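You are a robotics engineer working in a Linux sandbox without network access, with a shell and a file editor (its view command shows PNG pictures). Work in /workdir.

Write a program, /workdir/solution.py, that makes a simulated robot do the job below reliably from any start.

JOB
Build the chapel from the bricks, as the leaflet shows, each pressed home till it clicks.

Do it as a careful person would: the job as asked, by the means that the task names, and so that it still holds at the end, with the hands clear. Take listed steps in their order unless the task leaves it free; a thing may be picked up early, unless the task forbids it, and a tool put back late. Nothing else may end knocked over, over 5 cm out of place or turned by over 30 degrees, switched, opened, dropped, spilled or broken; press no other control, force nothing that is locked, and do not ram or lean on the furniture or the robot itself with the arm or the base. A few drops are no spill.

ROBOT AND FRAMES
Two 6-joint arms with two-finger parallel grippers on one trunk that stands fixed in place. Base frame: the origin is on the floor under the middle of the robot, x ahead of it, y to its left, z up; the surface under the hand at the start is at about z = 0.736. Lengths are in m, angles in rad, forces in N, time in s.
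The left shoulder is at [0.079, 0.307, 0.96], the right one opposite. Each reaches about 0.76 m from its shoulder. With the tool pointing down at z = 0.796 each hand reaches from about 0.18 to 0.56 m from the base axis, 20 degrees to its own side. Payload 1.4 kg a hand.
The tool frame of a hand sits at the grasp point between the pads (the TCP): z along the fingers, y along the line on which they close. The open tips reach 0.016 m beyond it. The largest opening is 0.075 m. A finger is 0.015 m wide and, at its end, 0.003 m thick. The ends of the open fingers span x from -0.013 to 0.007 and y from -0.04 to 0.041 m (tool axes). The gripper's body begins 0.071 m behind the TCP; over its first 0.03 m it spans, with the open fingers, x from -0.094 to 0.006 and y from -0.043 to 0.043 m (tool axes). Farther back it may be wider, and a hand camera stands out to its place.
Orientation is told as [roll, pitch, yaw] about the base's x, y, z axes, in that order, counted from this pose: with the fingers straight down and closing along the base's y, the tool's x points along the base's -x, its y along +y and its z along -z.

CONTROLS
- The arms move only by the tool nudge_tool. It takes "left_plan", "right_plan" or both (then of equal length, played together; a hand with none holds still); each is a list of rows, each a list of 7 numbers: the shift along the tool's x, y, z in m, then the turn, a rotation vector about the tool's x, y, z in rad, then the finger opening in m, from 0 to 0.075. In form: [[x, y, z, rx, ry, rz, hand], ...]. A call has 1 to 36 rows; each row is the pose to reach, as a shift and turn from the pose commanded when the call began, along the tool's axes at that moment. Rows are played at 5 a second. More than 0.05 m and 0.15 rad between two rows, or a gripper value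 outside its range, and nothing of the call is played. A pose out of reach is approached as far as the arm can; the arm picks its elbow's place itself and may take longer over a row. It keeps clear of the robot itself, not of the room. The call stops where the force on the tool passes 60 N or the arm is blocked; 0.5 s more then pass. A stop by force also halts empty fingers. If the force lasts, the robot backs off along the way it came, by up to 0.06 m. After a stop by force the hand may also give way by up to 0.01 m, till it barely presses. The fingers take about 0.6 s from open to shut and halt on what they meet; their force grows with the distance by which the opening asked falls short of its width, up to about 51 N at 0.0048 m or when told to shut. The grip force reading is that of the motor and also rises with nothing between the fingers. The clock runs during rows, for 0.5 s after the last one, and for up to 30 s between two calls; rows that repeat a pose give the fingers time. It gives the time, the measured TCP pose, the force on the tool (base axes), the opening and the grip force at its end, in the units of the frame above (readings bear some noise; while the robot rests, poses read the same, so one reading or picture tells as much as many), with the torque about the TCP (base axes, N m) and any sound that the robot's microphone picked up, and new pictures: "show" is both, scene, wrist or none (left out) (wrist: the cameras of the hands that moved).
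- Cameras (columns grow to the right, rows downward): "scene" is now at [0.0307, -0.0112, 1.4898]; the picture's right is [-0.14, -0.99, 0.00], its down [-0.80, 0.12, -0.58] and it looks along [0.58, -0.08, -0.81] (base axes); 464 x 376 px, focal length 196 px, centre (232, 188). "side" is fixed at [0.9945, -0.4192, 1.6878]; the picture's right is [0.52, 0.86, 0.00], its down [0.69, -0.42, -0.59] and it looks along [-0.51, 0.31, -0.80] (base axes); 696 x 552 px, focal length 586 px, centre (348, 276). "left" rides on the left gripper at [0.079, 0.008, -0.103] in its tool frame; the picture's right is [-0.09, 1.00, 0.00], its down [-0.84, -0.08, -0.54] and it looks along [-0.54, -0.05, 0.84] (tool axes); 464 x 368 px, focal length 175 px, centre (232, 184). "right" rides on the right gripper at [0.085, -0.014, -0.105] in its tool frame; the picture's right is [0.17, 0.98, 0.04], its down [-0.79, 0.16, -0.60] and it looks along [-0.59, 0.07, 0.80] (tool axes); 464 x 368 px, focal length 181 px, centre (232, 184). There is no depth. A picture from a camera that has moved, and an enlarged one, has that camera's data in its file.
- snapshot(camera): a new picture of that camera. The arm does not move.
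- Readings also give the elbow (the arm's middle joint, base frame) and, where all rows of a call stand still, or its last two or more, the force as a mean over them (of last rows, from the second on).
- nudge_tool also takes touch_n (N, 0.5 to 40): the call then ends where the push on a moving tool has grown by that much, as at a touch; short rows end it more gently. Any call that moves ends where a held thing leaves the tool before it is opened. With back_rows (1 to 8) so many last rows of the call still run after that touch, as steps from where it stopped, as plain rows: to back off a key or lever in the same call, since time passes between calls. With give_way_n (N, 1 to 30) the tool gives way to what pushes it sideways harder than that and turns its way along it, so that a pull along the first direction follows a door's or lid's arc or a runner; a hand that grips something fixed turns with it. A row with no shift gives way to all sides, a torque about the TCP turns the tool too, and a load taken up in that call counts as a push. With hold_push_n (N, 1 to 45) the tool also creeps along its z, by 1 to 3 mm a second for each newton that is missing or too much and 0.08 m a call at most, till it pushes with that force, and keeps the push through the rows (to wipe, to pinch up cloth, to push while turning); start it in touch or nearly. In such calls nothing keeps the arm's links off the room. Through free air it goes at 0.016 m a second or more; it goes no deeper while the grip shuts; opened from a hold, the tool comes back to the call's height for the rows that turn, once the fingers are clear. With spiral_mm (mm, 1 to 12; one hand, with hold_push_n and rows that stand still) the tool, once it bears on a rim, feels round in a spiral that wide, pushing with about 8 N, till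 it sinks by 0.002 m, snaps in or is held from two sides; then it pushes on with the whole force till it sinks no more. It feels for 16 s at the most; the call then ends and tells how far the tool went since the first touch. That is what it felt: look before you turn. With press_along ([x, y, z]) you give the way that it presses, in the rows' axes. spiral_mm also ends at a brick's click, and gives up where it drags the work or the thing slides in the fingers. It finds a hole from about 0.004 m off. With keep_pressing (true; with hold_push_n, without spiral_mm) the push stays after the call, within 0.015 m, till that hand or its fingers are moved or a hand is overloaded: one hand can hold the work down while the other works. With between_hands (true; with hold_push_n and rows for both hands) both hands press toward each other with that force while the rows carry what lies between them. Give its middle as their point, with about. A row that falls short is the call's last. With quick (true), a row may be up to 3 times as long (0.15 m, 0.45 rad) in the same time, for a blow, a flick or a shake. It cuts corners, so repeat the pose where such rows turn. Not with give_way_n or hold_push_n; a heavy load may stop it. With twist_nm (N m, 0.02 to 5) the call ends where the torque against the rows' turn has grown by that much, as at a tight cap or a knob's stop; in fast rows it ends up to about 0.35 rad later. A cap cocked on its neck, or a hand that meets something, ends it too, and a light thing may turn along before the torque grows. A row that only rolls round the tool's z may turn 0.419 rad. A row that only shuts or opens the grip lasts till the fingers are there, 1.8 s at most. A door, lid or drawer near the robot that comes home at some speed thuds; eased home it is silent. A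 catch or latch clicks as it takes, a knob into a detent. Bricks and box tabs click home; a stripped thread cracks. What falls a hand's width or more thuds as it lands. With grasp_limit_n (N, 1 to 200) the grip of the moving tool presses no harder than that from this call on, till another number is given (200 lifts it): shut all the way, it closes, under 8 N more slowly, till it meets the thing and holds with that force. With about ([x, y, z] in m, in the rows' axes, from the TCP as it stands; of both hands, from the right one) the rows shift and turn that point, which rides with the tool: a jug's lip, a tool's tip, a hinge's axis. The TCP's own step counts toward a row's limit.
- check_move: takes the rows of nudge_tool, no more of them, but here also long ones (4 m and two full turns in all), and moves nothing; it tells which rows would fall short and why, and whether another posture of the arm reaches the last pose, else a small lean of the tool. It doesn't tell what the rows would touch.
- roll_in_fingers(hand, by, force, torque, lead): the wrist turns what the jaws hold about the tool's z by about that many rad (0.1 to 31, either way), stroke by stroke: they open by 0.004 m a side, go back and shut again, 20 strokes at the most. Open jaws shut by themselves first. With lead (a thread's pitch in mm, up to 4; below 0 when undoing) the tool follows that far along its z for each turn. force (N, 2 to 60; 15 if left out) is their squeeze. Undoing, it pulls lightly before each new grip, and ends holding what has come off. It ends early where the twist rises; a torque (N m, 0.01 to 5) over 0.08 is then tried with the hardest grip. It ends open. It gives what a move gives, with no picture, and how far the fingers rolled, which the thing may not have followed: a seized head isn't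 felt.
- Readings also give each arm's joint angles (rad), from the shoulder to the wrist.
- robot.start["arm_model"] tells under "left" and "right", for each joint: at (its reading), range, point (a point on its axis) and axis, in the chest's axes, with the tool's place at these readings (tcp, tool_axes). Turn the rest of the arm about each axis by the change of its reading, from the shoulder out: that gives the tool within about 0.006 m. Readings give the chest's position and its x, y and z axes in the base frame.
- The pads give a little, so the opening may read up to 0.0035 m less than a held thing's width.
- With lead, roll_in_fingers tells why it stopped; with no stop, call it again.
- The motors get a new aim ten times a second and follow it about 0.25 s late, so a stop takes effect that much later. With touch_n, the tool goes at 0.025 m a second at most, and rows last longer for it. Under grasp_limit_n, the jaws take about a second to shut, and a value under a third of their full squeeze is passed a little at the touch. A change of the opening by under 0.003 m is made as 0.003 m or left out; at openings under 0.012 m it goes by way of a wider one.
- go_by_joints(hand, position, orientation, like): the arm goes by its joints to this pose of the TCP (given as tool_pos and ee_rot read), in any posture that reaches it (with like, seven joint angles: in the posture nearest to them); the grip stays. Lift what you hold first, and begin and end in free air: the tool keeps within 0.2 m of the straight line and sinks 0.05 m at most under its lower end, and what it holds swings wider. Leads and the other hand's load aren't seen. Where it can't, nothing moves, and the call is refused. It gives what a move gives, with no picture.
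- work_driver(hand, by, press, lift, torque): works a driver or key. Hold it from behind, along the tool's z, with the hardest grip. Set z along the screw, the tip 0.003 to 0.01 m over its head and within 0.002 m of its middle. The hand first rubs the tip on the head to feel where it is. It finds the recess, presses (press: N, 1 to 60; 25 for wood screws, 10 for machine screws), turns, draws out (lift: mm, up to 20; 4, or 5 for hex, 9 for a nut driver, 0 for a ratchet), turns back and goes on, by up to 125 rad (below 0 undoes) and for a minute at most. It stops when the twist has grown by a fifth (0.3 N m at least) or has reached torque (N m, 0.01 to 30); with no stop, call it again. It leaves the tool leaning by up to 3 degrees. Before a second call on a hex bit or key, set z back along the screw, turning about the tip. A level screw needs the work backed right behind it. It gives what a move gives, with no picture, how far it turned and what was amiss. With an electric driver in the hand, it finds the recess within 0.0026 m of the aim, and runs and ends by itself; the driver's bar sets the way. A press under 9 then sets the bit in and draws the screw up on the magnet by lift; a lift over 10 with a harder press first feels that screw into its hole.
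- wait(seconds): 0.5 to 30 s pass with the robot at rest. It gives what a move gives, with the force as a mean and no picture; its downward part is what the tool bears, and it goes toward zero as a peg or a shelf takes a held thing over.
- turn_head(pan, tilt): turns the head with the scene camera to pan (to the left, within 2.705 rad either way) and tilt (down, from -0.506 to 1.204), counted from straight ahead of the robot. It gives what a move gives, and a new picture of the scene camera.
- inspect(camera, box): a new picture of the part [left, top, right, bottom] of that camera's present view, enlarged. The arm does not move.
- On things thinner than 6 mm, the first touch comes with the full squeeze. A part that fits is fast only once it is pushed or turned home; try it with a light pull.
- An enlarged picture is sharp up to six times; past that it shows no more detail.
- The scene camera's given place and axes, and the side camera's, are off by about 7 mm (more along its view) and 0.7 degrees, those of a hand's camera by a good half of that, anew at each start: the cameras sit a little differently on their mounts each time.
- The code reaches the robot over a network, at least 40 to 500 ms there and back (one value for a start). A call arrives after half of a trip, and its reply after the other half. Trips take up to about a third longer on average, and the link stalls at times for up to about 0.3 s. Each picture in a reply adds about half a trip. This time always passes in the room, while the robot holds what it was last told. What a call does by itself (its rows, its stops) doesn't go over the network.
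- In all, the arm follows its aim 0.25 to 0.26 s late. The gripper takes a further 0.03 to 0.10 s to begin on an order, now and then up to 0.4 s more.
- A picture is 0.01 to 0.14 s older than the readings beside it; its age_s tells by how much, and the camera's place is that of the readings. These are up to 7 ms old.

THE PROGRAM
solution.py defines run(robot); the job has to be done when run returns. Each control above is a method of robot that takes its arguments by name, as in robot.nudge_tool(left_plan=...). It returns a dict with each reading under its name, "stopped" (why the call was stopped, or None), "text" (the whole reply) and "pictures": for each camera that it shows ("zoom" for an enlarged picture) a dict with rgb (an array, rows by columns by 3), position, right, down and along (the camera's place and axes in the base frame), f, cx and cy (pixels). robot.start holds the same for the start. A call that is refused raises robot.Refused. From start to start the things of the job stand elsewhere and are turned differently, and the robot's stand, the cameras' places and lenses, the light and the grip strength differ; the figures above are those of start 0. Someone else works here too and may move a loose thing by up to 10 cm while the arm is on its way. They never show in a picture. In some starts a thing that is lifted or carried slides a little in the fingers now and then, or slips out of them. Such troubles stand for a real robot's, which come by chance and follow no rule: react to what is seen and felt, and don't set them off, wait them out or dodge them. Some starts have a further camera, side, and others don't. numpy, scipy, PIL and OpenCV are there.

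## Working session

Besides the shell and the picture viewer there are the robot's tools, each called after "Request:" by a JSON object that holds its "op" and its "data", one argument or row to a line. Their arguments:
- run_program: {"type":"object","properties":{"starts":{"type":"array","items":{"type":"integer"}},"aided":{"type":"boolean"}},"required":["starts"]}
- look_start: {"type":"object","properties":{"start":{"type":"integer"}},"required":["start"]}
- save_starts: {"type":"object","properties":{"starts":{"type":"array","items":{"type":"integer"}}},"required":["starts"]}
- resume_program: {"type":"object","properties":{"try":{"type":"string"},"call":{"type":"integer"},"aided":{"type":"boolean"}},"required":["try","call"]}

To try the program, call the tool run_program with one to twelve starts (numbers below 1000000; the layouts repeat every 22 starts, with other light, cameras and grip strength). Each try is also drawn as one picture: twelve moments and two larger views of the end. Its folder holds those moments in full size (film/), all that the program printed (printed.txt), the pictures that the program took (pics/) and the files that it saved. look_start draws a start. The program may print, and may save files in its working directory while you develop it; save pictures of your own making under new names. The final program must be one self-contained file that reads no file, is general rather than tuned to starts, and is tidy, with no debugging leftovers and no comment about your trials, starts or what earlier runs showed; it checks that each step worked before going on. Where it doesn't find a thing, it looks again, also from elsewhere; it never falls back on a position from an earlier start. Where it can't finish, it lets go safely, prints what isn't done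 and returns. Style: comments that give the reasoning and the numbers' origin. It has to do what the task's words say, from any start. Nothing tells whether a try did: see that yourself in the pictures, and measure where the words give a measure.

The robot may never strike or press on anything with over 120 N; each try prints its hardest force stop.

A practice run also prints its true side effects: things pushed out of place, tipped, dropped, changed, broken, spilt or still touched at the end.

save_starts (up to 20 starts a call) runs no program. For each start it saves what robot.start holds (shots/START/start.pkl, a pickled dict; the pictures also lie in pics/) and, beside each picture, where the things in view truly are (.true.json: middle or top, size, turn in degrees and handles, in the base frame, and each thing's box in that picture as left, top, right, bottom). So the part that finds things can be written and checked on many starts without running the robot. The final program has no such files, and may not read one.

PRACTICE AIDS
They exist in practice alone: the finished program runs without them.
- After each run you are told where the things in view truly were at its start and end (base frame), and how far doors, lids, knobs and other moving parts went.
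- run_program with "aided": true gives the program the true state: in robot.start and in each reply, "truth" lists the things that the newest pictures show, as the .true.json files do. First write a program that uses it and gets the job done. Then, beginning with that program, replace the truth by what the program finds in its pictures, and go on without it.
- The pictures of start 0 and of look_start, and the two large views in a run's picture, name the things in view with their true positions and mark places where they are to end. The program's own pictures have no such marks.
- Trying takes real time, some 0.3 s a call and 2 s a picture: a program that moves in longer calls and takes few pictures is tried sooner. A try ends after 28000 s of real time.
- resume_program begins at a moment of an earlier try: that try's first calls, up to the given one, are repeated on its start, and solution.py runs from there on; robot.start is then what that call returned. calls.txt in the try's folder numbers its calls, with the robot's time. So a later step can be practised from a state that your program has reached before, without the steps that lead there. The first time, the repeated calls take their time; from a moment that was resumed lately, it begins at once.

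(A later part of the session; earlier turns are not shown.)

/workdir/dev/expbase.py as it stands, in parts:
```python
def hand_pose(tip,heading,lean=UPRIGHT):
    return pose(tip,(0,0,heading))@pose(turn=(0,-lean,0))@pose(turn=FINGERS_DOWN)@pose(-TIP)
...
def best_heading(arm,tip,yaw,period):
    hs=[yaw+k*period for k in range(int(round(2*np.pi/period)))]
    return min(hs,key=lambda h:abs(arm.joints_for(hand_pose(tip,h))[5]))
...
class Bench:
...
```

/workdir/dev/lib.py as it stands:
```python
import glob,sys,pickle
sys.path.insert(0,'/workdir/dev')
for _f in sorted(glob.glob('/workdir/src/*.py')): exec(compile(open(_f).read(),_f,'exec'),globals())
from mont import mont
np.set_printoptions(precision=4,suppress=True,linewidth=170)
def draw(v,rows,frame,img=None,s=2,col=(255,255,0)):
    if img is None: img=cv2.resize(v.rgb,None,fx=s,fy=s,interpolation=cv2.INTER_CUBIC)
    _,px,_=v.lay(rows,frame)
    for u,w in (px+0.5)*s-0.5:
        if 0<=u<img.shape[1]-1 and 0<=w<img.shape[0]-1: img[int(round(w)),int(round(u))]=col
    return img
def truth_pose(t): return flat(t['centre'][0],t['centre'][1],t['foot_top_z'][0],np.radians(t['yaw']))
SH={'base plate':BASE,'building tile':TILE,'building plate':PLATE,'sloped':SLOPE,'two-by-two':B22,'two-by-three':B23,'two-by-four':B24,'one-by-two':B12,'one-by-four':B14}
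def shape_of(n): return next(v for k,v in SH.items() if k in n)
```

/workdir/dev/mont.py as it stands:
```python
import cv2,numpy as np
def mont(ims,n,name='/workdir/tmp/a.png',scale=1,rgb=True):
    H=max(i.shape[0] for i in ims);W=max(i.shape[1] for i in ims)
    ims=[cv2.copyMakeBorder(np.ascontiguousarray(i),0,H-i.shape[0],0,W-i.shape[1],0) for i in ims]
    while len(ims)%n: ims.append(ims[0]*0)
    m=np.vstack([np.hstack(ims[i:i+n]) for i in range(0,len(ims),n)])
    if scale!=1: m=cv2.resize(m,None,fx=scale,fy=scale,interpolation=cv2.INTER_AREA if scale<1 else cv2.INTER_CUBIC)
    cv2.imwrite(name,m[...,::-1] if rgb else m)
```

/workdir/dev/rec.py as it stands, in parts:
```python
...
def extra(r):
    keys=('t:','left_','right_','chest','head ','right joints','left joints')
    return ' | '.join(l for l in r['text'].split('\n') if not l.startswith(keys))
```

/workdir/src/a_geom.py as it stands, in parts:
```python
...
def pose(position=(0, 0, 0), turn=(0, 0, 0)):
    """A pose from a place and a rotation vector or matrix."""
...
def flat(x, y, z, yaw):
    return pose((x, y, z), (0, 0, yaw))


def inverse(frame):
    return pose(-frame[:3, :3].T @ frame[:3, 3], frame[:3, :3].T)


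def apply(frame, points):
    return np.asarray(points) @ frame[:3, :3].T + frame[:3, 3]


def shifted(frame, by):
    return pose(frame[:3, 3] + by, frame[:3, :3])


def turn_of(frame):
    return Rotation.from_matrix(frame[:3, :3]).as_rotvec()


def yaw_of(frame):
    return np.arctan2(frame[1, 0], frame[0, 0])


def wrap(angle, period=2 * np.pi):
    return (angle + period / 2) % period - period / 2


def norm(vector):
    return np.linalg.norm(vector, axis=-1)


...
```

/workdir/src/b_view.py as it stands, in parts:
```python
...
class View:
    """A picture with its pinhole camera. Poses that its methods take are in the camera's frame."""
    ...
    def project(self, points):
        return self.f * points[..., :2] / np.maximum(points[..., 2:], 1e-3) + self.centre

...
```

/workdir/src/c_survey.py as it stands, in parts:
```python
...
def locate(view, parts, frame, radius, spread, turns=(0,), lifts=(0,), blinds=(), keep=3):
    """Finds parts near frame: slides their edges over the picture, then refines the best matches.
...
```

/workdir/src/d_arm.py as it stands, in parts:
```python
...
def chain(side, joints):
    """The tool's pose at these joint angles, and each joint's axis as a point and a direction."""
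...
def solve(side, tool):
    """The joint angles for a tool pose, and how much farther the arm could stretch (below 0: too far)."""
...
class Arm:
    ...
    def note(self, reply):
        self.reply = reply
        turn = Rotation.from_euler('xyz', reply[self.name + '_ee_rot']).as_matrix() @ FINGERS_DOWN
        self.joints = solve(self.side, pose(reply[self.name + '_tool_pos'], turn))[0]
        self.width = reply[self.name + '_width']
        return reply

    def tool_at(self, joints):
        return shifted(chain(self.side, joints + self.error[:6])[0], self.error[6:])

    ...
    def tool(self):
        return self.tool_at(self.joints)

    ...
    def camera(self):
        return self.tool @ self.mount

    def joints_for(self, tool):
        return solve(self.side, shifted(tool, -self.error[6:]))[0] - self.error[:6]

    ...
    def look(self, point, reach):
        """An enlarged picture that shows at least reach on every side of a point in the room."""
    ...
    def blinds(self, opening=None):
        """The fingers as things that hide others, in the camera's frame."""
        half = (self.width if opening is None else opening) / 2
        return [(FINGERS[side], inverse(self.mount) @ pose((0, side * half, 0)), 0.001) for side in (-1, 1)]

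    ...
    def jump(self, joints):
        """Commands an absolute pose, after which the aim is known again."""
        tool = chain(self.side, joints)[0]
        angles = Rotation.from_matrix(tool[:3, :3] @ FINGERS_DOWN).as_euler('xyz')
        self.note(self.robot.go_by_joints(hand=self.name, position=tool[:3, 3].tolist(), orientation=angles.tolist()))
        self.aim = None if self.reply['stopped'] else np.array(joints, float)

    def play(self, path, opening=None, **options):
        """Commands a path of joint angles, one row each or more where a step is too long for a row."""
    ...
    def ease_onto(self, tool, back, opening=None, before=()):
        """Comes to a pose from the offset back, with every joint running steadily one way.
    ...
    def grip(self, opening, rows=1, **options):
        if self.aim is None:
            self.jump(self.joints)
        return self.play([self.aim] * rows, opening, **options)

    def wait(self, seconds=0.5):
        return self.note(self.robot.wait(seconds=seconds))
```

View /workdir/tmp/a.png

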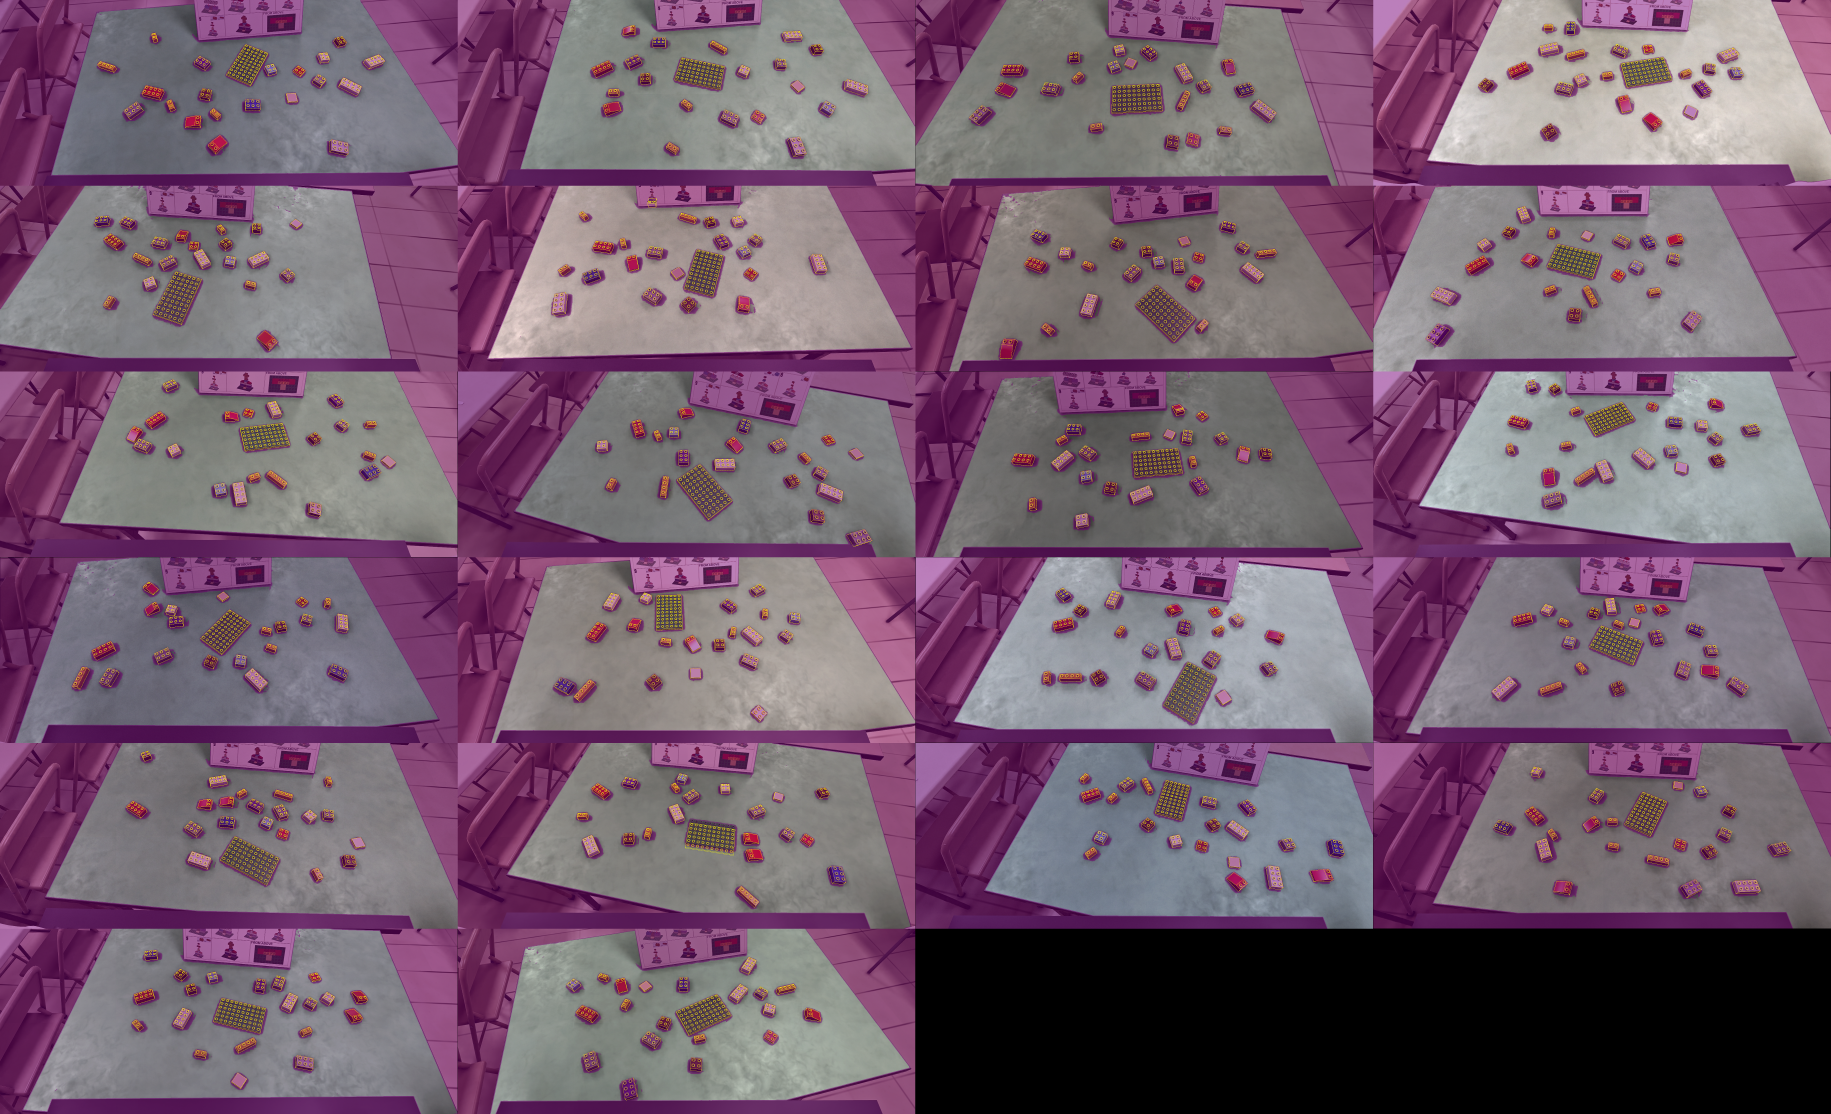

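```bash
cd /workdir; cat > dev/exp3.py <<'E'
def go(robot):
    arms=[Arm(robot,n) for n in SIDES]
    for a in arms:
        a.note(robot.go_by_joints(hand=a.name,position=[0.12,a.side*0.57,1.0],orientation=[0,0,a.side*1.35]))
    a=arms[1]
    a.jump(a.joints_for(hand_pose(np.array([0.4,-0.3,0.85]),0)))
    T0=chain(a.side,a.aim)[0]
    def rows(Ts): return [[*(inverse(T0)@T)[:3,3].tolist(),*turn_of(inverse(T0)@T).tolist(),0.05] for T in Ts]
    for y in (-0.3,0.0):
        xs=np.arange(0.4,0.1,-0.01)
        r=robot.check_move(right_plan=rows([hand_pose(np.array([x,y,0.745]),0) for x in xs])); print(y,r['text'][:900],list(r))
    robot.log.clear()
E

```

```text
(no output)
```

Request:
{"op": "run_program", "data": {
  "starts": [0],
  "aided": true
}}

```text
start 0: the program ran to its end; ended at 5 s after 5 calls; force stops 0; side effects: none; picture: runs/015_start0/film.png
truly, at the start (base frame, m): green base plate middle [0.572, -0.075, 0.741], turned -28.0 degrees; beige two-by-two building tile middle [0.429, -0.218, 0.739], turned 3.0 degrees; brown two-by-two brick middle [0.44, 0.075, 0.747], turned 77.0 degrees; grey two-by-three brick middle [0.382, 0.309, 0.747], turned -48.0 degrees; grey two-by-three brick middle [0.258, -0.33, 0.747], turned -103.0 degrees; blue two-by-three brick middle [0.399, -0.082, 0.747], turned 89.0 degrees; brown two-by-two brick middle [0.671, -0.446, 0.747], turned -164.0 degrees; purple two-by-three brick middle [0.572, 0.095, 0.747], turned 56.0 degrees; white two-by-four brick middle [0.467, -0.425, 0.747], turned -125.0 degrees; white two-by-four brick middle [0.573, -0.545, 0.747], turned -68.0 degrees; red two-by-three sloped brick middle [0.343, 0.111, 0.747], turned 89.0 degrees; white two-by-two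 brick middle [0.593, -0.362, 0.747], turned 6.0 degrees; red two-by-three sloped brick middle [0.272, 0.031, 0.747], turned -46.0 degrees; light blue two-by-two brick middle [0.54, -0.157, 0.747], turned 18.0 degrees; red two-by-two building plate middle [0.538, -0.262, 0.741], turned -134.0 degrees; yellow one-by-two brick middle [0.368, 0.041, 0.747], turned -133.0 degrees
truly, at the end (base frame, m): green base plate middle [0.572, -0.075, 0.741], turned -28.0 degrees; beige two-by-two building tile middle [0.429, -0.218, 0.739], turned 3.0 degrees; brown two-by-two brick middle [0.44, 0.075, 0.747], turned 77.0 degrees; grey two-by-three brick middle [0.382, 0.309, 0.747], turned -48.0 degrees; grey two-by-three brick middle [0.258, -0.33, 0.747], turned -103.0 degrees; blue two-by-three brick middle [0.399, -0.082, 0.747], turned 89.0 degrees; brown two-by-two brick middle [0.671, -0.446, 0.747], turned -164.0 degrees; purple two-by-three brick middle [0.572, 0.095, 0.747], turned 56.0 degrees; white two-by-four brick middle [0.467, -0.425, 0.747], turned -125.0 degrees; white two-by-four brick middle [0.573, -0.545, 0.747], turned -68.0 degrees; red two-by-three sloped brick middle [0.343, 0.111, 0.747], turned 89.0 degrees; white two-by-two brick middle [0.593, -0.362, 0.747], turned 6.0 degrees; red two-by-three sloped brick middle [0.272, 0.031, 0.747], turned -46.0 degrees; light blue two-by-two brick middle [0.54, -0.157, 0.747], turned 18.0 degrees; red two-by-two building plate middle [0.538, -0.262, 0.741], turned -134.0 degrees; yellow one-by-two brick middle [0.368, 0.041, 0.747], turned -133.0 degrees
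-0.3 right hand would fall short: row 12, 13, 14, 15, 16, 17, 18, 19, 20, 21, 22, 23, 24, 25, 26, 27, 28, 29, 30, 31 (row 12: the arm would meet the robot's body; short by 0.006 m and 0.0 rad; no clear posture reaches the last pose from here) ['stopped', 'text', 'right hand would fall short', 'truth', 'pictures']
0.0 right hand would fall short: row 12, 13, 14, 15, 16, 17, 18, 19, 20, 21, 22, 23, 24, 25, 26, 27, 28, 29, 30, 31 (row 12: the arm would meet the robot's body; short by 0.006 m and 0.0 rad; no clear posture reaches the last pose from here) ['stopped', 'text', 'right hand would fall short', 'truth', 'pictures']
```

```bash
cd /workdir; cat > dev/exp3.py <<'E'
import re
def go(robot):
    arms=[Arm(robot,n) for n in SIDES]
    for a in arms:
        a.note(robot.go_by_joints(hand=a.name,position=[0.12,a.side*0.57,1.0],orientation=[0,0,a.side*1.35]))
    a=arms[1]; out=[]
    def probe(tips,h,lean):
        Ts=[hand_pose(np.array(t),h,lean) for t in tips]
        T0=chain(a.side,a.aim)[0]
        rows=[[*(inverse(T0)@T)[:3,3].tolist(),*turn_of(inverse(T0)@T).tolist(),0.075] for T in Ts]
        try: r=robot.check_move(right_plan=rows)
        except robot.Refused as e: print(e); return
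        m=re.search(r'\(row (\d+): ([^;]*);',r['text'])
        if m: out.append((Ts[int(m[1])-1],np.array(tips[int(m[1])-1]),h,lean,int(m[1]),m[2],r['text'][-200:]))
        else: out.append((None,np.array(tips[-1]),h,lean,0,'free',''))
    for h in np.radians([0,30,60,90,105,-30,-60,-90,-105]):
        a.jump(a.joints_for(hand_pose(np.array([0.4,-0.3,0.85]),h)))
        for lean in (0,UPRIGHT,0.5,-0.3):
            for z in ((0.745,0.77,0.8,0.83,0.86,0.9,0.94) if lean==UPRIGHT else (0.745,)):
                probe([(x,-0.3,z) for x in np.arange(0.37,0.095,-0.008)],h,lean)
        if h<=0:
            for y in (-0.45,-0.5,-0.55,-0.6,-0.65):
                probe([(x,y,0.745) for x in np.arange(0.37,0.095,-0.008)],h,UPRIGHT)
        if h>=0:
            for y in (-0.1,0,0.1):
                for z in (0.745,0.93): probe([(x,y,z) for x in np.arange(0.37,0.095,-0.008)],h,UPRIGHT)
    pickle.dump(out,open('keep.pkl','wb'))
    robot.log.clear()
E

```

```text
(no output)
```

Request:
{"op": "run_program", "data": {
  "starts": [0],
  "aided": true
}}

```text
start 0: the program ran to its end; ended at 20 s after 156 calls; force stops 0; side effects: none; picture: runs/016_start0/film.png
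truly, at the start (base frame, m): green base plate middle [0.572, -0.075, 0.741], turned -28.0 degrees; beige two-by-two building tile middle [0.429, -0.218, 0.739], turned 3.0 degrees; brown two-by-two brick middle [0.44, 0.075, 0.747], turned 77.0 degrees; grey two-by-three brick middle [0.382, 0.309, 0.747], turned -48.0 degrees; grey two-by-three brick middle [0.258, -0.33, 0.747], turned -103.0 degrees; blue two-by-three brick middle [0.399, -0.082, 0.747], turned 89.0 degrees; brown two-by-two brick middle [0.671, -0.446, 0.747], turned -164.0 degrees; purple two-by-three brick middle [0.572, 0.095, 0.747], turned 56.0 degrees; white two-by-four brick middle [0.467, -0.425, 0.747], turned -125.0 degrees; white two-by-four brick middle [0.573, -0.545, 0.747], turned -68.0 degrees; red two-by-three sloped brick middle [0.343, 0.111, 0.747], turned 89.0 degrees; white two-by-two brick middle [0.593, -0.362, 0.747], turned 6.0 degrees; red two-by-three sloped brick middle [0.272, 0.031, 0.747], turned -46.0 degrees; light blue two-by-two brick middle [0.54, -0.157, 0.747], turned 18.0 degrees; red two-by-two building plate middle [0.538, -0.262, 0.741], turned -134.0 degrees; yellow one-by-two brick middle [0.368, 0.041, 0.747], turned -133.0 degrees
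truly, at the end (base frame, m): green base plate middle [0.572, -0.075, 0.741], turned -28.0 degrees; beige two-by-two building tile middle [0.429, -0.218, 0.739], turned 3.0 degrees; brown two-by-two brick middle [0.44, 0.075, 0.747], turned 77.0 degrees; grey two-by-three brick middle [0.382, 0.309, 0.747], turned -48.0 degrees; grey two-by-three brick middle [0.258, -0.33, 0.747], turned -103.0 degrees; blue two-by-three brick middle [0.399, -0.082, 0.747], turned 89.0 degrees; brown two-by-two brick middle [0.671, -0.446, 0.747], turned -164.0 degrees; purple two-by-three brick middle [0.572, 0.095, 0.747], turned 56.0 degrees; white two-by-four brick middle [0.467, -0.425, 0.747], turned -125.0 degrees; white two-by-four brick middle [0.573, -0.545, 0.747], turned -68.0 degrees; red two-by-three sloped brick middle [0.343, 0.111, 0.747], turned 89.0 degrees; white two-by-two brick middle [0.593, -0.362, 0.747], turned 6.0 degrees; red two-by-three sloped brick middle [0.272, 0.031, 0.747], turned -46.0 degrees; light blue two-by-two brick middle [0.54, -0.157, 0.747], turned 18.0 degrees; red two-by-two building plate middle [0.538, -0.262, 0.741], turned -134.0 degrees; yellow one-by-two brick middle [0.368, 0.041, 0.747], turned -133.0 degrees
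```

```bash
cd /workdir; python - <<'E'
import pickle,numpy as np
o=pickle.load(open('runs/016_start0/keep.pkl','rb'))
from collections import defaultdict
D=defaultdict(list)
for T,t,h,l,n,why,txt in o: D[(round(np.degrees(l)),round(t[1],2),round(t[2],3))].append('%d:%.3f%s'%(round(np.degrees(h)),t[0],'B' if 'body' in why else 'F' if why=='free' else 'j'))
for k in sorted(D): print(k,' '.join(D[k]))
print({x[5] for x in o})
E
```

```text
(-17, np.float64(-0.3), np.float64(0.745)) 0:0.146B 30:0.178B 60:0.202B 90:0.218B 105:0.250B -30:0.178B -60:0.202B -90:0.218B -105:0.242B
(0, np.float64(-0.3), np.float64(0.745)) 0:0.194B 30:0.194B 60:0.210B 90:0.218B 105:0.242B -30:0.186B -60:0.210B -90:0.218B -105:0.242B
(15, np.float64(-0.65), np.float64(0.745)) 0:0.098F -30:0.098F -60:0.098F -90:0.098F -105:0.098F
(15, np.float64(-0.6), np.float64(0.745)) 0:0.098F -30:0.098F -60:0.098F -90:0.098F -105:0.098F
(15, np.float64(-0.55), np.float64(0.745)) 0:0.098F -30:0.098F -60:0.098F -90:0.178B -105:0.146B
(15, np.float64(-0.5), np.float64(0.745)) 0:0.098F -30:0.098F -60:0.242B -90:0.178B -105:0.146B
(15, np.float64(-0.45), np.float64(0.745)) 0:0.186B -30:0.282B -60:0.242B -90:0.218B -105:0.218B
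(15, np.float64(-0.3), np.float64(0.745)) 0:0.290B 30:0.274B 60:0.226B 90:0.218B 105:0.234B -30:0.282B -60:0.242B -90:0.218B -105:0.234B
(15, np.float64(-0.3), np.float64(0.77)) 0:0.226B 30:0.210B 60:0.226B 90:0.218B 105:0.234B -30:0.218B -60:0.226B -90:0.218B -105:0.234B
(15, np.float64(-0.3), np.float64(0.8)) 0:0.234B 30:0.202B 60:0.218B 90:0.218B 105:0.218B -30:0.202B -60:0.218B -90:0.218B -105:0.218B
(15, np.float64(-0.3), np.float64(0.83)) 0:0.250B 30:0.186B 60:0.202B 90:0.202B 105:0.202B -30:0.210B -60:0.202B -90:0.202B -105:0.202B
(15, np.float64(-0.3), np.float64(0.86)) 0:0.250B 30:0.186B 60:0.194B 90:0.194B 105:0.194B -30:0.210B -60:0.194B -90:0.194B -105:0.194B
(15, np.float64(-0.3), np.float64(0.9)) 0:0.234B 30:0.154B 60:0.186B 90:0.178B 105:0.178B -30:0.178B -60:0.186B -90:0.178B -105:0.178B
(15, np.float64(-0.3), np.float64(0.94)) 0:0.178B 30:0.146B 60:0.170B 90:0.170B 105:0.170B -30:0.138B -60:0.162B -90:0.170B -105:0.170B
(15, np.float64(-0.1), np.float64(0.745)) 0:0.290B 30:0.274B 60:0.226B 90:0.218B 105:0.234B
(15, np.float64(-0.1), np.float64(0.93)) 0:0.098F 30:0.098F 60:0.098F 90:0.098F 105:0.098F
(15, np.float64(0.0), np.float64(0.745)) 0:0.290B 30:0.274B 60:0.226B 90:0.218B 105:0.234B
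(15, np.float64(0.0), np.float64(0.93)) 0:0.106B 30:0.098F 60:0.098F 90:0.098F 105:0.098F
(15, np.float64(0.1), np.float64(0.745)) 0:0.290B 30:0.274B 60:0.226B 90:0.218B 105:0.234B
(15, np.float64(0.1), np.float64(0.93)) 0:0.370j 30:0.370j 60:0.370j 90:0.370j 105:0.370j
(29, np.float64(-0.3), np.float64(0.745)) 0:0.314B 30:0.290B 60:0.234B 90:0.218B 105:0.274j -30:0.298B -60:0.250B -90:0.218B -105:0.274j
{'joint 6 at its end (1 is at the shoulder)', 'free', "the arm would meet the robot's body", 'joint 4 at its end (1 is at the shoulder)'}
```

```bash
cd /workdir; cat > tmp/r.py <<'E'
import sys; sys.path.insert(0,'dev')
from lib import *
def hand_pose(tip,heading,lean=UPRIGHT,twist=0):
    return pose(tip,(0,0,heading))@pose(turn=(0,-lean,0))@pose(turn=(0,0,twist))@pose(turn=FINGERS_DOWN)@pose(-TIP)
def ok(T,side=-1):
    j,sl=solve(side,T); return sl>0.004 and j[2]>0.38 and (j>JOINT_LOW+.08).all() and (j<JOINT_HIGH-.08).all()
for tw in (0,90,110):
  for lean in (0,15,25,35,40,45,50,55,60,65,70):
    if tw==0 and lean>50: continue
    if tw and lean<40: continue
    row=[]
    for dh in (0,15,30,45):
        rs=[r for r in np.arange(0.1,0.8,0.002) if ok(hand_pose(np.array([.06+r,-.3,.748]),np.radians(dh),np.radians(lean),np.radians(tw)))]
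        row.append((round(min(rs),3),round(max(rs),3)) if rs else None)
    print(tw,lean,[tuple(map(float,x)) if x else x for x in row])
F=pickle.load(open('tmp/found.pkl','rb'))
for n in F:
    rr=sorted([(min(norm(f[:2,3]-(.06,s*.3)) for s in (1,-1)),nm,c) for nm,c,f in F[n][1:] if (c,nm) not in (('grey','2x2 brick'),('red','2x4 brick'))])
    print(n,'%.2f'%rr[0][0],sum(r[0]>.53 for r in rr),[f'{r:.3f} {nm[:3]}{nm[4]}' for r,nm,c in rr if r>.63])
E
python tmp/r.py
```

```text
0 0 [(0.1, 0.482), (0.1, 0.484), (0.1, 0.488), (0.1, 0.496)]
0 15 [(0.136, 0.55), (0.136, 0.55), (0.134, 0.548), (0.13, 0.544)]
0 25 [(0.184, 0.596), (0.182, 0.594), (0.172, 0.586), (0.158, 0.576)]
0 35 [(0.232, 0.64), (0.228, 0.636), (0.21, 0.624), (0.182, 0.606)]
0 40 [(0.254, 0.66), (0.248, 0.656), (0.228, 0.642), (0.19, 0.62)]
0 45 [(0.276, 0.68), (0.268, 0.674), (0.244, 0.66), (0.196, 0.634)]
0 50 [(0.292, 0.698), (0.284, 0.692), (0.258, 0.674), (0.2, 0.646)]
90 40 [(0.284, 0.694), (0.298, 0.702), None, None]
90 45 [(0.296, 0.71), (0.31, 0.718), None, None]
90 50 [(0.306, 0.724), (0.32, 0.732), (0.562, 0.726), (0.1, 0.118)]
90 55 [(0.1, 0.736), (0.364, 0.744), (0.108, 0.736), (0.1, 0.128)]
90 60 [(0.1, 0.744), (0.41, 0.752), (0.11, 0.744), (0.1, 0.138)]
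90 65 [(0.104, 0.752), (0.454, 0.76), (0.112, 0.752), (0.1, 0.15)]
90 70 [(0.11, 0.754), (0.498, 0.762), (0.112, 0.754), (0.1, 0.164)]
110 40 [(0.294, 0.706), None, None, None]
110 45 [(0.304, 0.72), None, None, (0.1, 0.11)]
110 50 [(0.1, 0.732), None, (0.104, 0.114), (0.1, 0.15)]
110 55 [(0.1, 0.742), None, (0.106, 0.142), (0.1, 0.162)]
110 60 [(0.108, 0.75), None, (0.106, 0.166), (0.1, 0.174)]
110 65 [(0.114, 0.754), (0.176, 0.176), (0.108, 0.176), (0.1, 0.186)]
110 70 [(0.118, 0.756), (0.18, 0.18), (0.11, 0.184), (0.1, 0.2)]
0 0.20 5 ['0.633 1x2b']
1 0.20 5 ['0.633 2x4b', '0.655 2x3s']
2 0.24 3 []
3 0.27 7 ['0.669 1x2b', '0.685 2x3b']
4 0.26 9 ['0.634 2x3b', '0.649 1x2b', '0.666 2x3b']
5 0.30 6 ['0.652 2x2b', '0.659 1x2b', '0.702 1x4b', '0.749 2x3s']
6 0.17 5 []
7 0.22 5 ['0.642 2x4b']
8 0.22 6 ['0.633 2x2p', '0.639 2x3s', '0.662 2x3b', '0.737 2x3b']
9 0.22 3 ['0.674 2x3s']
10 0.22 4 ['0.648 2x3s']
11 0.29 7 ['0.647 2x3s', '0.718 2x2b', '0.725 2x3b']
12 0.29 6 ['0.651 2x3s', '0.670 2x2t']
13 0.19 4 ['0.646 2x3b']
14 0.22 5 []
15 0.25 6 []
16 0.24 8 ['0.662 2x4b', '0.751 2x2b']
17 0.22 8 ['0.651 1x2b', '0.703 2x2b']
18 0.22 4 ['0.630 1x2b', '0.639 2x3b', '0.655 1x4b']
19 0.20 4 ['0.657 2x2b']
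20 0.24 6 ['0.675 2x3b']
21 0.21 4 []
```

```bash
cd /workdir; cat > dev/exp3.py <<'E'
def go(robot):
    b=Bench(robot); arm=b.arm; rng=np.random.default_rng(0); out={}
    az=np.arctan2(b.plate[1,3]-.3*arm.side,b.plate[0,3]-.06)
    h=min([yaw_of(b.plate)+np.pi/4+k*np.pi/2 for k in range(4)],key=lambda h:abs(wrap(h-az)))
    def see():
        v=arm.look(arm.tool[:3,3],.05); F,q=locate(v,b.parts,inverse(arm.camera)@b.plate,.005,(.005,)*3+(.05,)*3,blinds=arm.blinds(),keep=2); return arm.camera@F
    T=hand_pose(b.plate[:3,3]+UP*.04,h); arm.ease_onto(T,UP*.015,.042); b.plate=see()
    q0=arm.joints.copy()
    for name,run,shares in (('step',.03,(1,1,0,0,0)),('ramp',.03,(1,1,.6,.3,.1,0,0)),('long',.06,(1,1,.5,0,0,0)),('short',.015,(1,1,0,0,0)),('lin',.03,(1,1,.75,.5,.25,0))):
        for js in ((0,3,5),(2,4)):
            m=np.zeros(6); m[list(js)]=1; R=np.array([.5,1,.5,1,1,1])*run; way=np.array([1,1,-1,1,1,1.]); L=[];P=[];O=[]
            for k in range(8):
                old=arm.joints.copy()
                end=q0+rng.uniform(-.002,.002,6)+way*arm.USUAL_LAG
                arm.play([np.where(m,end-way*s*(R+2*arm.USUAL_LAG),old) for s in shares])
                L.append((arm.aim-arm.joints)*way); O.append(arm.joints-old)
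                if name in ('step','ramp'): P.append(six(inverse(b.plate)@see())*[1,1,1,1,1,1])
            L=np.array(L)*1e3; O=np.array(O)*1e3
            print(name,js,'lag',L.mean(0)[list(js)],'sd',L[1:].std(0)[list(js)].round(2).tolist(),'others moved',np.abs(O[1:]).max(0)[m==0],'vis sd',np.std(P[1:],axis=0).round(2).tolist() if P else '')
    for k in range(2):
        P=flat(*b.plate[:3,3],0); T=hand_pose(P[:3,3]+UP*(THIN+.008),h); arm.ease_onto(T,UP*.012,.042); b.plate=see()
    print('hover',six(inverse(b.plate)@arm.tool@pose(TIP))[:3])
    T=hand_pose(b.plate[:3,3]+UP*(THIN+.0005),h); r=arm.ease_onto(T,UP*.012,.042); b.plate=see()
    print('down',six(inverse(b.plate)@arm.tool@pose(TIP))[:3],r[arm.name+'_wrist_force'])
    r=arm.grip(0); b.plate=see(); print('grip',arm.width,six(inverse(b.plate)@arm.tool@pose(TIP))[:3])
    G=inverse(arm.tool)@b.plate; T0=arm.tool
    r=arm.play([arm.joints_for(shifted(T0,UP*.02))]*2+[arm.joints_for(shifted(T0,UP*.05))]*2); b.plate=arm.tool@G; b.plate=see(); print('lift',arm.width,six(inverse(arm.tool@G)@b.plate),extra(r))
    T1=hand_pose(np.array([.36,.02*arm.side,T0[2,3]+.04]),h+.6*arm.side)
    r=arm.play([arm.joints_for(T1)]*2); b.plate=arm.tool@G; b.plate=see(); print('carried',arm.width,six(inverse(arm.tool@G)@b.plate),extra(r))
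    T2=pose(T0[:3,3]+[-.01,0,0],T0[:3,:3])
    r=arm.play([arm.joints_for(shifted(T2,UP*.05))]*2); r=arm.ease_onto(T2,UP*.02); arm.grip(.042); arm.play([arm.joints_for(shifted(T2,UP*.08))]*2,WIDEST)
    T=hand_pose(np.array([.36,0.1*arm.side,1.0]),0,0); T=pose(T[:3,3],pose(turn=(-arm.side*1.1,0,0))[:3,:3]@T[:3,:3]); arm.jump(arm.joints_for(T)); arm.wait(1)
    c=View(robot.turn_head(pan=0,tilt=0.95)['pictures']['scene']); u,v=c.project(apply(inverse(c.frame),apply(arm.tool,(-.02,0,-.1))))
    pic=robot.inspect(camera='scene',box=[u-100,v-80,u+100,v+80])['pictures']['zoom']
    pickle.dump((pic,arm.tool,arm.mount,arm.side,arm.joints,arm.error),open('hand.pkl','wb')); robot.log.clear()
E

```

```text
(no output)
```

Request:
{"op": "run_program", "data": {
  "starts": [2,21],
  "aided": true
}}

```text
start 2: the program ran to its end; ended at 181 s after 142 calls; force stops 0; side effects: none; picture: runs/017_start2/film.png
truly, at the start (base frame, m): green base plate middle [0.422, 0.015, 0.751], turned 93.0 degrees; beige two-by-two building tile middle [0.564, 0.038, 0.749], turned 155.0 degrees; brown two-by-two brick middle [0.277, -0.092, 0.758], turned -11.0 degrees; grey two-by-three brick middle [0.365, 0.496, 0.758], turned 149.0 degrees; grey two-by-three brick middle [0.455, 0.299, 0.758], turned -98.0 degrees; blue two-by-three brick middle [0.449, -0.345, 0.758], turned -74.0 degrees; brown two-by-two brick middle [0.585, 0.241, 0.758], turned 98.0 degrees; purple two-by-three brick middle [0.605, -0.029, 0.758], turned -139.0 degrees; white two-by-four brick middle [0.374, -0.386, 0.758], turned -137.0 degrees; white two-by-four brick middle [0.515, -0.149, 0.758], turned -159.0 degrees; red two-by-three sloped brick middle [0.453,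 0.447, 0.758], turned -108.0 degrees; white two-by-two brick middle [0.618, 0.079, 0.758], turned -164.0 degrees; red two-by-three sloped brick middle [0.542, -0.312, 0.758], turned -173.0 degrees; light blue two-by-two brick middle [0.543, 0.094, 0.758], turned -66.0 degrees; red two-by-two building plate middle [0.285, -0.153, 0.751], turned 72.0 degrees; yellow one-by-two brick middle [0.309, -0.251, 0.758], turned -97.0 degrees
truly, at the end (base frame, m): green base plate middle [0.419, 0.022, 0.751], turned 92.0 degrees; beige two-by-two building tile middle [0.564, 0.038, 0.749], turned 155.0 degrees; brown two-by-two brick middle [0.277, -0.092, 0.758], turned -11.0 degrees; grey two-by-three brick middle [0.365, 0.496, 0.758], turned 149.0 degrees; grey two-by-three brick middle [0.455, 0.299, 0.758], turned -98.0 degrees; blue two-by-three brick middle [0.449, -0.345, 0.758], turned -74.0 degrees; brown two-by-two brick middle [0.585, 0.241, 0.758], turned 98.0 degrees; purple two-by-three brick middle [0.605, -0.029, 0.758], turned -139.0 degrees; white two-by-four brick middle [0.374, -0.386, 0.758], turned -137.0 degrees; white two-by-four brick middle [0.515, -0.149, 0.758], turned -159.0 degrees; red two-by-three sloped brick middle [0.453, 0.447, 0.758], turned -108.0 degrees; white two-by-two brick middle [0.618, 0.079, 0.758], turned -164.0 degrees; red two-by-three sloped brick middle [0.542, -0.312, 0.758], turned -173.0 degrees; light blue two-by-two brick middle [0.543, 0.094, 0.758], turned -66.0 degrees; red two-by-two building plate middle [0.285, -0.153, 0.751], turned 72.0 degrees; yellow one-by-two brick middle [0.309, -0.251, 0.758], turned -97.0 degrees
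step (0, 3, 5) lag [ 8.9 22.2 16. ] sd [1.01, 5.3, 1.47] others moved [1.8 3.7 1.1] vis sd [0.16, 0.12, 0.14, 0.05, 0.05, 0.05]
step (2, 4) lag [16.9 19.1] sd [4.97, 1.21] others moved [1.4 2.  3.2 1. ] vis sd [0.34, 0.26, 0.1, 0.06, 0.05, 0.05]
ramp (0, 3, 5) lag [ 9.6 21.6 16.6] sd [0.99, 4.85, 1.05] others moved [1.4 2.2 2.1] vis sd [0.14, 0.05, 0.1, 0.03, 0.05, 0.05]
ramp (2, 4) lag [18.  17.6] sd [5.56, 2.1] others moved [1.5 1.7 2.7 1.3] vis sd [0.23, 0.41, 0.05, 0.08, 0.05, 0.05]
long (0, 3, 5) lag [ 4.9 22.1 14.9] sd [1.04, 3.92, 1.09] others moved [1.3 2.  0.9] vis sd 
long (2, 4) lag [17.7 17.5] sd [6.74, 1.5] others moved [0.9 2.4 2.8 1.8] vis sd 
short (0, 3, 5) lag [ 6.8 20.9 16.2] sd [1.02, 3.85, 2.38] others moved [1.3 2.4 1.2] vis sd 
short (2, 4) lag [18.4 16. ] sd [2.54, 2.42] others moved [2.4 2.1 1.5 2.3] vis sd 
lin (0, 3, 5) lag [ 8.4 26.8 17.4] sd [1.18, 4.54, 2.48] others moved [1.9 3.7 1.5] vis sd 
lin (2, 4) lag [20.1 20.2] sd [3.8, 1.33] others moved [1.5 1.6 1.9 2.3] vis sd 
hover [-0.2  0.3 14.9]
down [0.6 1.2 8.6] [0.3, -1.4, 4.8]
grip 0.0308 [1.  1.2 8.6]
lift 0.0308 [-0.  -0.   0.  -0.2  0.3  0. ] 
carried 0.0308 [-0.  -0.1 -0.  -0.4  0.3 -0. ]

start 21: the program ran to its end; ended at 207 s after 142 calls; force stops 0; side effects: chapel is still touched; picture: runs/017_start21/film.png
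truly, at the start (base frame, m): green base plate middle [0.463, -0.053, 0.739], turned 116.0 degrees; beige two-by-two building tile middle [0.58, 0.155, 0.737], turned -48.0 degrees; brown two-by-two brick middle [0.425, 0.077, 0.746], turned -112.0 degrees; grey two-by-three brick middle [0.299, 0.291, 0.746], turned -155.0 degrees; grey two-by-three brick middle [0.366, 0.115, 0.746], turned 58.0 degrees; blue two-by-three brick middle [0.583, 0.015, 0.746], turned 179.0 degrees; brown two-by-two brick middle [0.287, -0.023, 0.746], turned -96.0 degrees; purple two-by-three brick middle [0.218, 0.165, 0.746], turned 18.0 degrees; white two-by-four brick middle [0.542, -0.181, 0.746], turned 140.0 degrees; white two-by-four brick middle [0.673, -0.236, 0.746], turned -33.0 degrees; red two-by-three sloped brick middle [0.454, -0.42, 0.746], turned -103.0 degrees; white two-by-two brick middle [0.474, -0.276, 0.746], turned 158.0 degrees; red two-by-three sloped brick middle [0.579, 0.241, 0.746], turned -162.0 degrees; light blue two-by-two brick middle [0.582, 0.416, 0.746], turned 53.0 degrees; red two-by-two building plate middle [0.377, -0.264, 0.739], turned -128.0 degrees; yellow one-by-two brick middle [0.497, 0.214, 0.746], turned 159.0 degrees
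truly, at the end (base frame, m): green base plate middle [0.36, -0.086, 1.003], turned 36.0 degrees; beige two-by-two building tile middle [0.58, 0.155, 0.737], turned -48.0 degrees; brown two-by-two brick middle [0.425, 0.077, 0.746], turned -112.0 degrees; grey two-by-three brick middle [0.299, 0.291, 0.746], turned -155.0 degrees; grey two-by-three brick middle [0.366, 0.115, 0.746], turned 58.0 degrees; blue two-by-three brick middle [0.583, 0.015, 0.746], turned 179.0 degrees; brown two-by-two brick middle [0.287, -0.023, 0.746], turned -96.0 degrees; purple two-by-three brick middle [0.218, 0.165, 0.746], turned 18.0 degrees; white two-by-four brick middle [0.542, -0.181, 0.746], turned 140.0 degrees; white two-by-four brick middle [0.673, -0.236, 0.746], turned -33.0 degrees; red two-by-three sloped brick middle [0.454, -0.42, 0.746], turned -103.0 degrees; white two-by-two brick middle [0.474, -0.276, 0.746], turned 158.0 degrees; red two-by-three sloped brick middle [0.579, 0.241, 0.746], turned -162.0 degrees; light blue two-by-two brick middle [0.582, 0.416, 0.746], turned 53.0 degrees; red two-by-two building plate middle [0.377, -0.264, 0.739], turned -128.0 degrees; yellow one-by-two brick middle [0.497, 0.214, 0.746], turned 159.0 degrees
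step (0, 3, 5) lag [ 9.1 19.7 16.4] sd [1.1, 3.34, 1.11] others moved [2.7 4.8 2.9] vis sd [0.17, 0.45, 0.1, 0.1, 0.05, 0.06]
step (2, 4) lag [19.1 17.1] sd [4.76, 2.72] others moved [1.2 2.  3.2 1.1] vis sd [0.37, 0.1, 0.11, 0.06, 0.05, 0.05]
ramp (0, 3, 5) lag [ 8.8 18.9 17.2] sd [1.25, 2.32, 1.64] others moved [1.2 2.3 1.2] vis sd [0.14, 0.46, 0.07, 0.07, 0.05, 0.03]
ramp (2, 4) lag [19.1 15.2] sd [2.72, 2.27] others moved [2.  0.9 1.3 1.4] vis sd [0.35, 0.07, 0.08, 0.03, 0.05, 0.05]
long (0, 3, 5) lag [ 6.  16.3 17.8] sd [0.78, 4.71, 2.06] others moved [2.1 3.6 1.3] vis sd 
long (2, 4) lag [18.1 17.8] sd [3.46, 1.29] others moved [1.3 1.1 5.1 1.8] vis sd 
short (0, 3, 5) lag [ 9.3 19.  17.4] sd [0.72, 4.0, 2.5] others moved [1.5 2.8 2. ] vis sd 
short (2, 4) lag [18.4 16.7] sd [6.07, 1.82] others moved [1.5 1.7 4.3 2.3] vis sd 
lin (0, 3, 5) lag [ 9.8 20.  19.4] sd [0.84, 1.66, 2.34] others moved [1.  1.7 2.6] vis sd 
lin (2, 4) lag [18.2 18.5] sd [4.33, 1.83] others moved [2.1 1.1 1.9 2.1] vis sd 
hover [-0.5  3.1 12.1]
down [ 0.4 -1.6  8.6] [0.5, 0.7, 1.2]
grip 0.031 [ 1.  -0.9  8.6]
lift 0.031 [ 0.  -0.  -0.1 -0.  -0.   0. ] 
carried 0.031 [-0.1  0.1  0.1 -0.1  0.  -0. ]
```

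```bash
cd /workdir; cat > dev/exp3.py <<'E'
def go(robot):
    b=Bench(robot); arm=b.arm; rng=np.random.default_rng(0); L=[]
    h=best_heading(arm,b.plate[:3,3],yaw_of(b.plate),np.pi)
    def see():
        v=arm.look(arm.tool[:3,3],.05); F,q=locate(v,b.parts,inverse(arm.camera)@b.plate,.005,(.005,)*3+(.05,)*3,blinds=arm.blinds(),keep=2); return arm.camera@F
    T=hand_pose(b.plate[:3,3]+UP*.03,h); arm.ease_onto(T,UP*.015,.042); b.plate=see()
    q0=arm.joints.copy(); way=np.array([1,1,1,-1,1,1.]); run=arm.joints_for(T)-arm.joints_for(shifted(T,UP*.02)); print('run',run*1e3,q0)
    def rec(tag): L.append((tag,arm.aim.copy(),arm.joints.copy(),np.array(arm.reply[arm.name+'_joint angles']),inverse(b.plate)@see(),arm.tool))
    for js in ((3,),(2,),(0,),(4,)):
        m=np.zeros(6); m[list(js)]=1; base=arm.joints.copy()
        for k in range(8):
            end=q0+way*arm.USUAL_LAG+(k>=4)*(k-3)*.002*way
            arm.play([np.where(m,end-way*s*(.03+2*arm.USUAL_LAG),base) for s in (1,1,.6,.3,.1,0,0)]); rec(f'j{js[0]+1}')
    base=arm.joints.copy(); lag=arm.USUAL_LAG*np.sign(run)*[0,1,1,1,0,0]
    for name,dz,sh in (('v20',.02,(1,1,.7,.4,.15,0,0)),('v40',.04,(1,1,.6,.3,.1,0,0))):
        T1=arm.tool_at(base)
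        for k in range(8):
            arm.play([arm.joints_for(shifted(T1,UP*dz*s))+lag*(1 if i>1 else -1) for i,s in enumerate(sh)]); rec(name)
    base=arm.joints.copy()
    for k in range(8):
        arm.play([base+np.eye(6)[1]*x for x in (-.045,-.045,-.045,-.01,.015,.025,.025)]); rec('j2')
    pickle.dump((L,b.plate,arm.side),open('L.pkl','wb')); robot.log.clear()
E
cat > tmp/h.py <<'E'
import sys; sys.path.insert(0,'dev')
from lib import *
pic,tool,mount,side,j,err=pickle.load(open('runs/017_start2/hand.pkl','rb')); v=View(pic); img=cv2.resize(v.rgb,None,fx=2.5,fy=2.5,interpolation=cv2.INTER_CUBIC); img=(255*(img/255.)**.55).astype(np.uint8)
def px(p): return tuple(int(x) for x in (v.project(apply(inverse(v.frame),apply(tool,p)))+.5)*2.5)
for x in np.arange(-.12,.13,.02):
    for z in np.arange(-.22,.03,.02): cv2.circle(img,px((x,0,z)),2,(255,255,0) if abs(x)>1e-6 and abs(z)>1e-6 else (255,0,0),-1)
cv2.circle(img,px(mount[:3,3]),5,(0,255,0),1); cv2.circle(img,px(-WRIST_TO_TCP),5,(0,255,255),1)
mont([img],1,name='tmp/b.png')
E
python tmp/h.py
```

```text
(no output)
```

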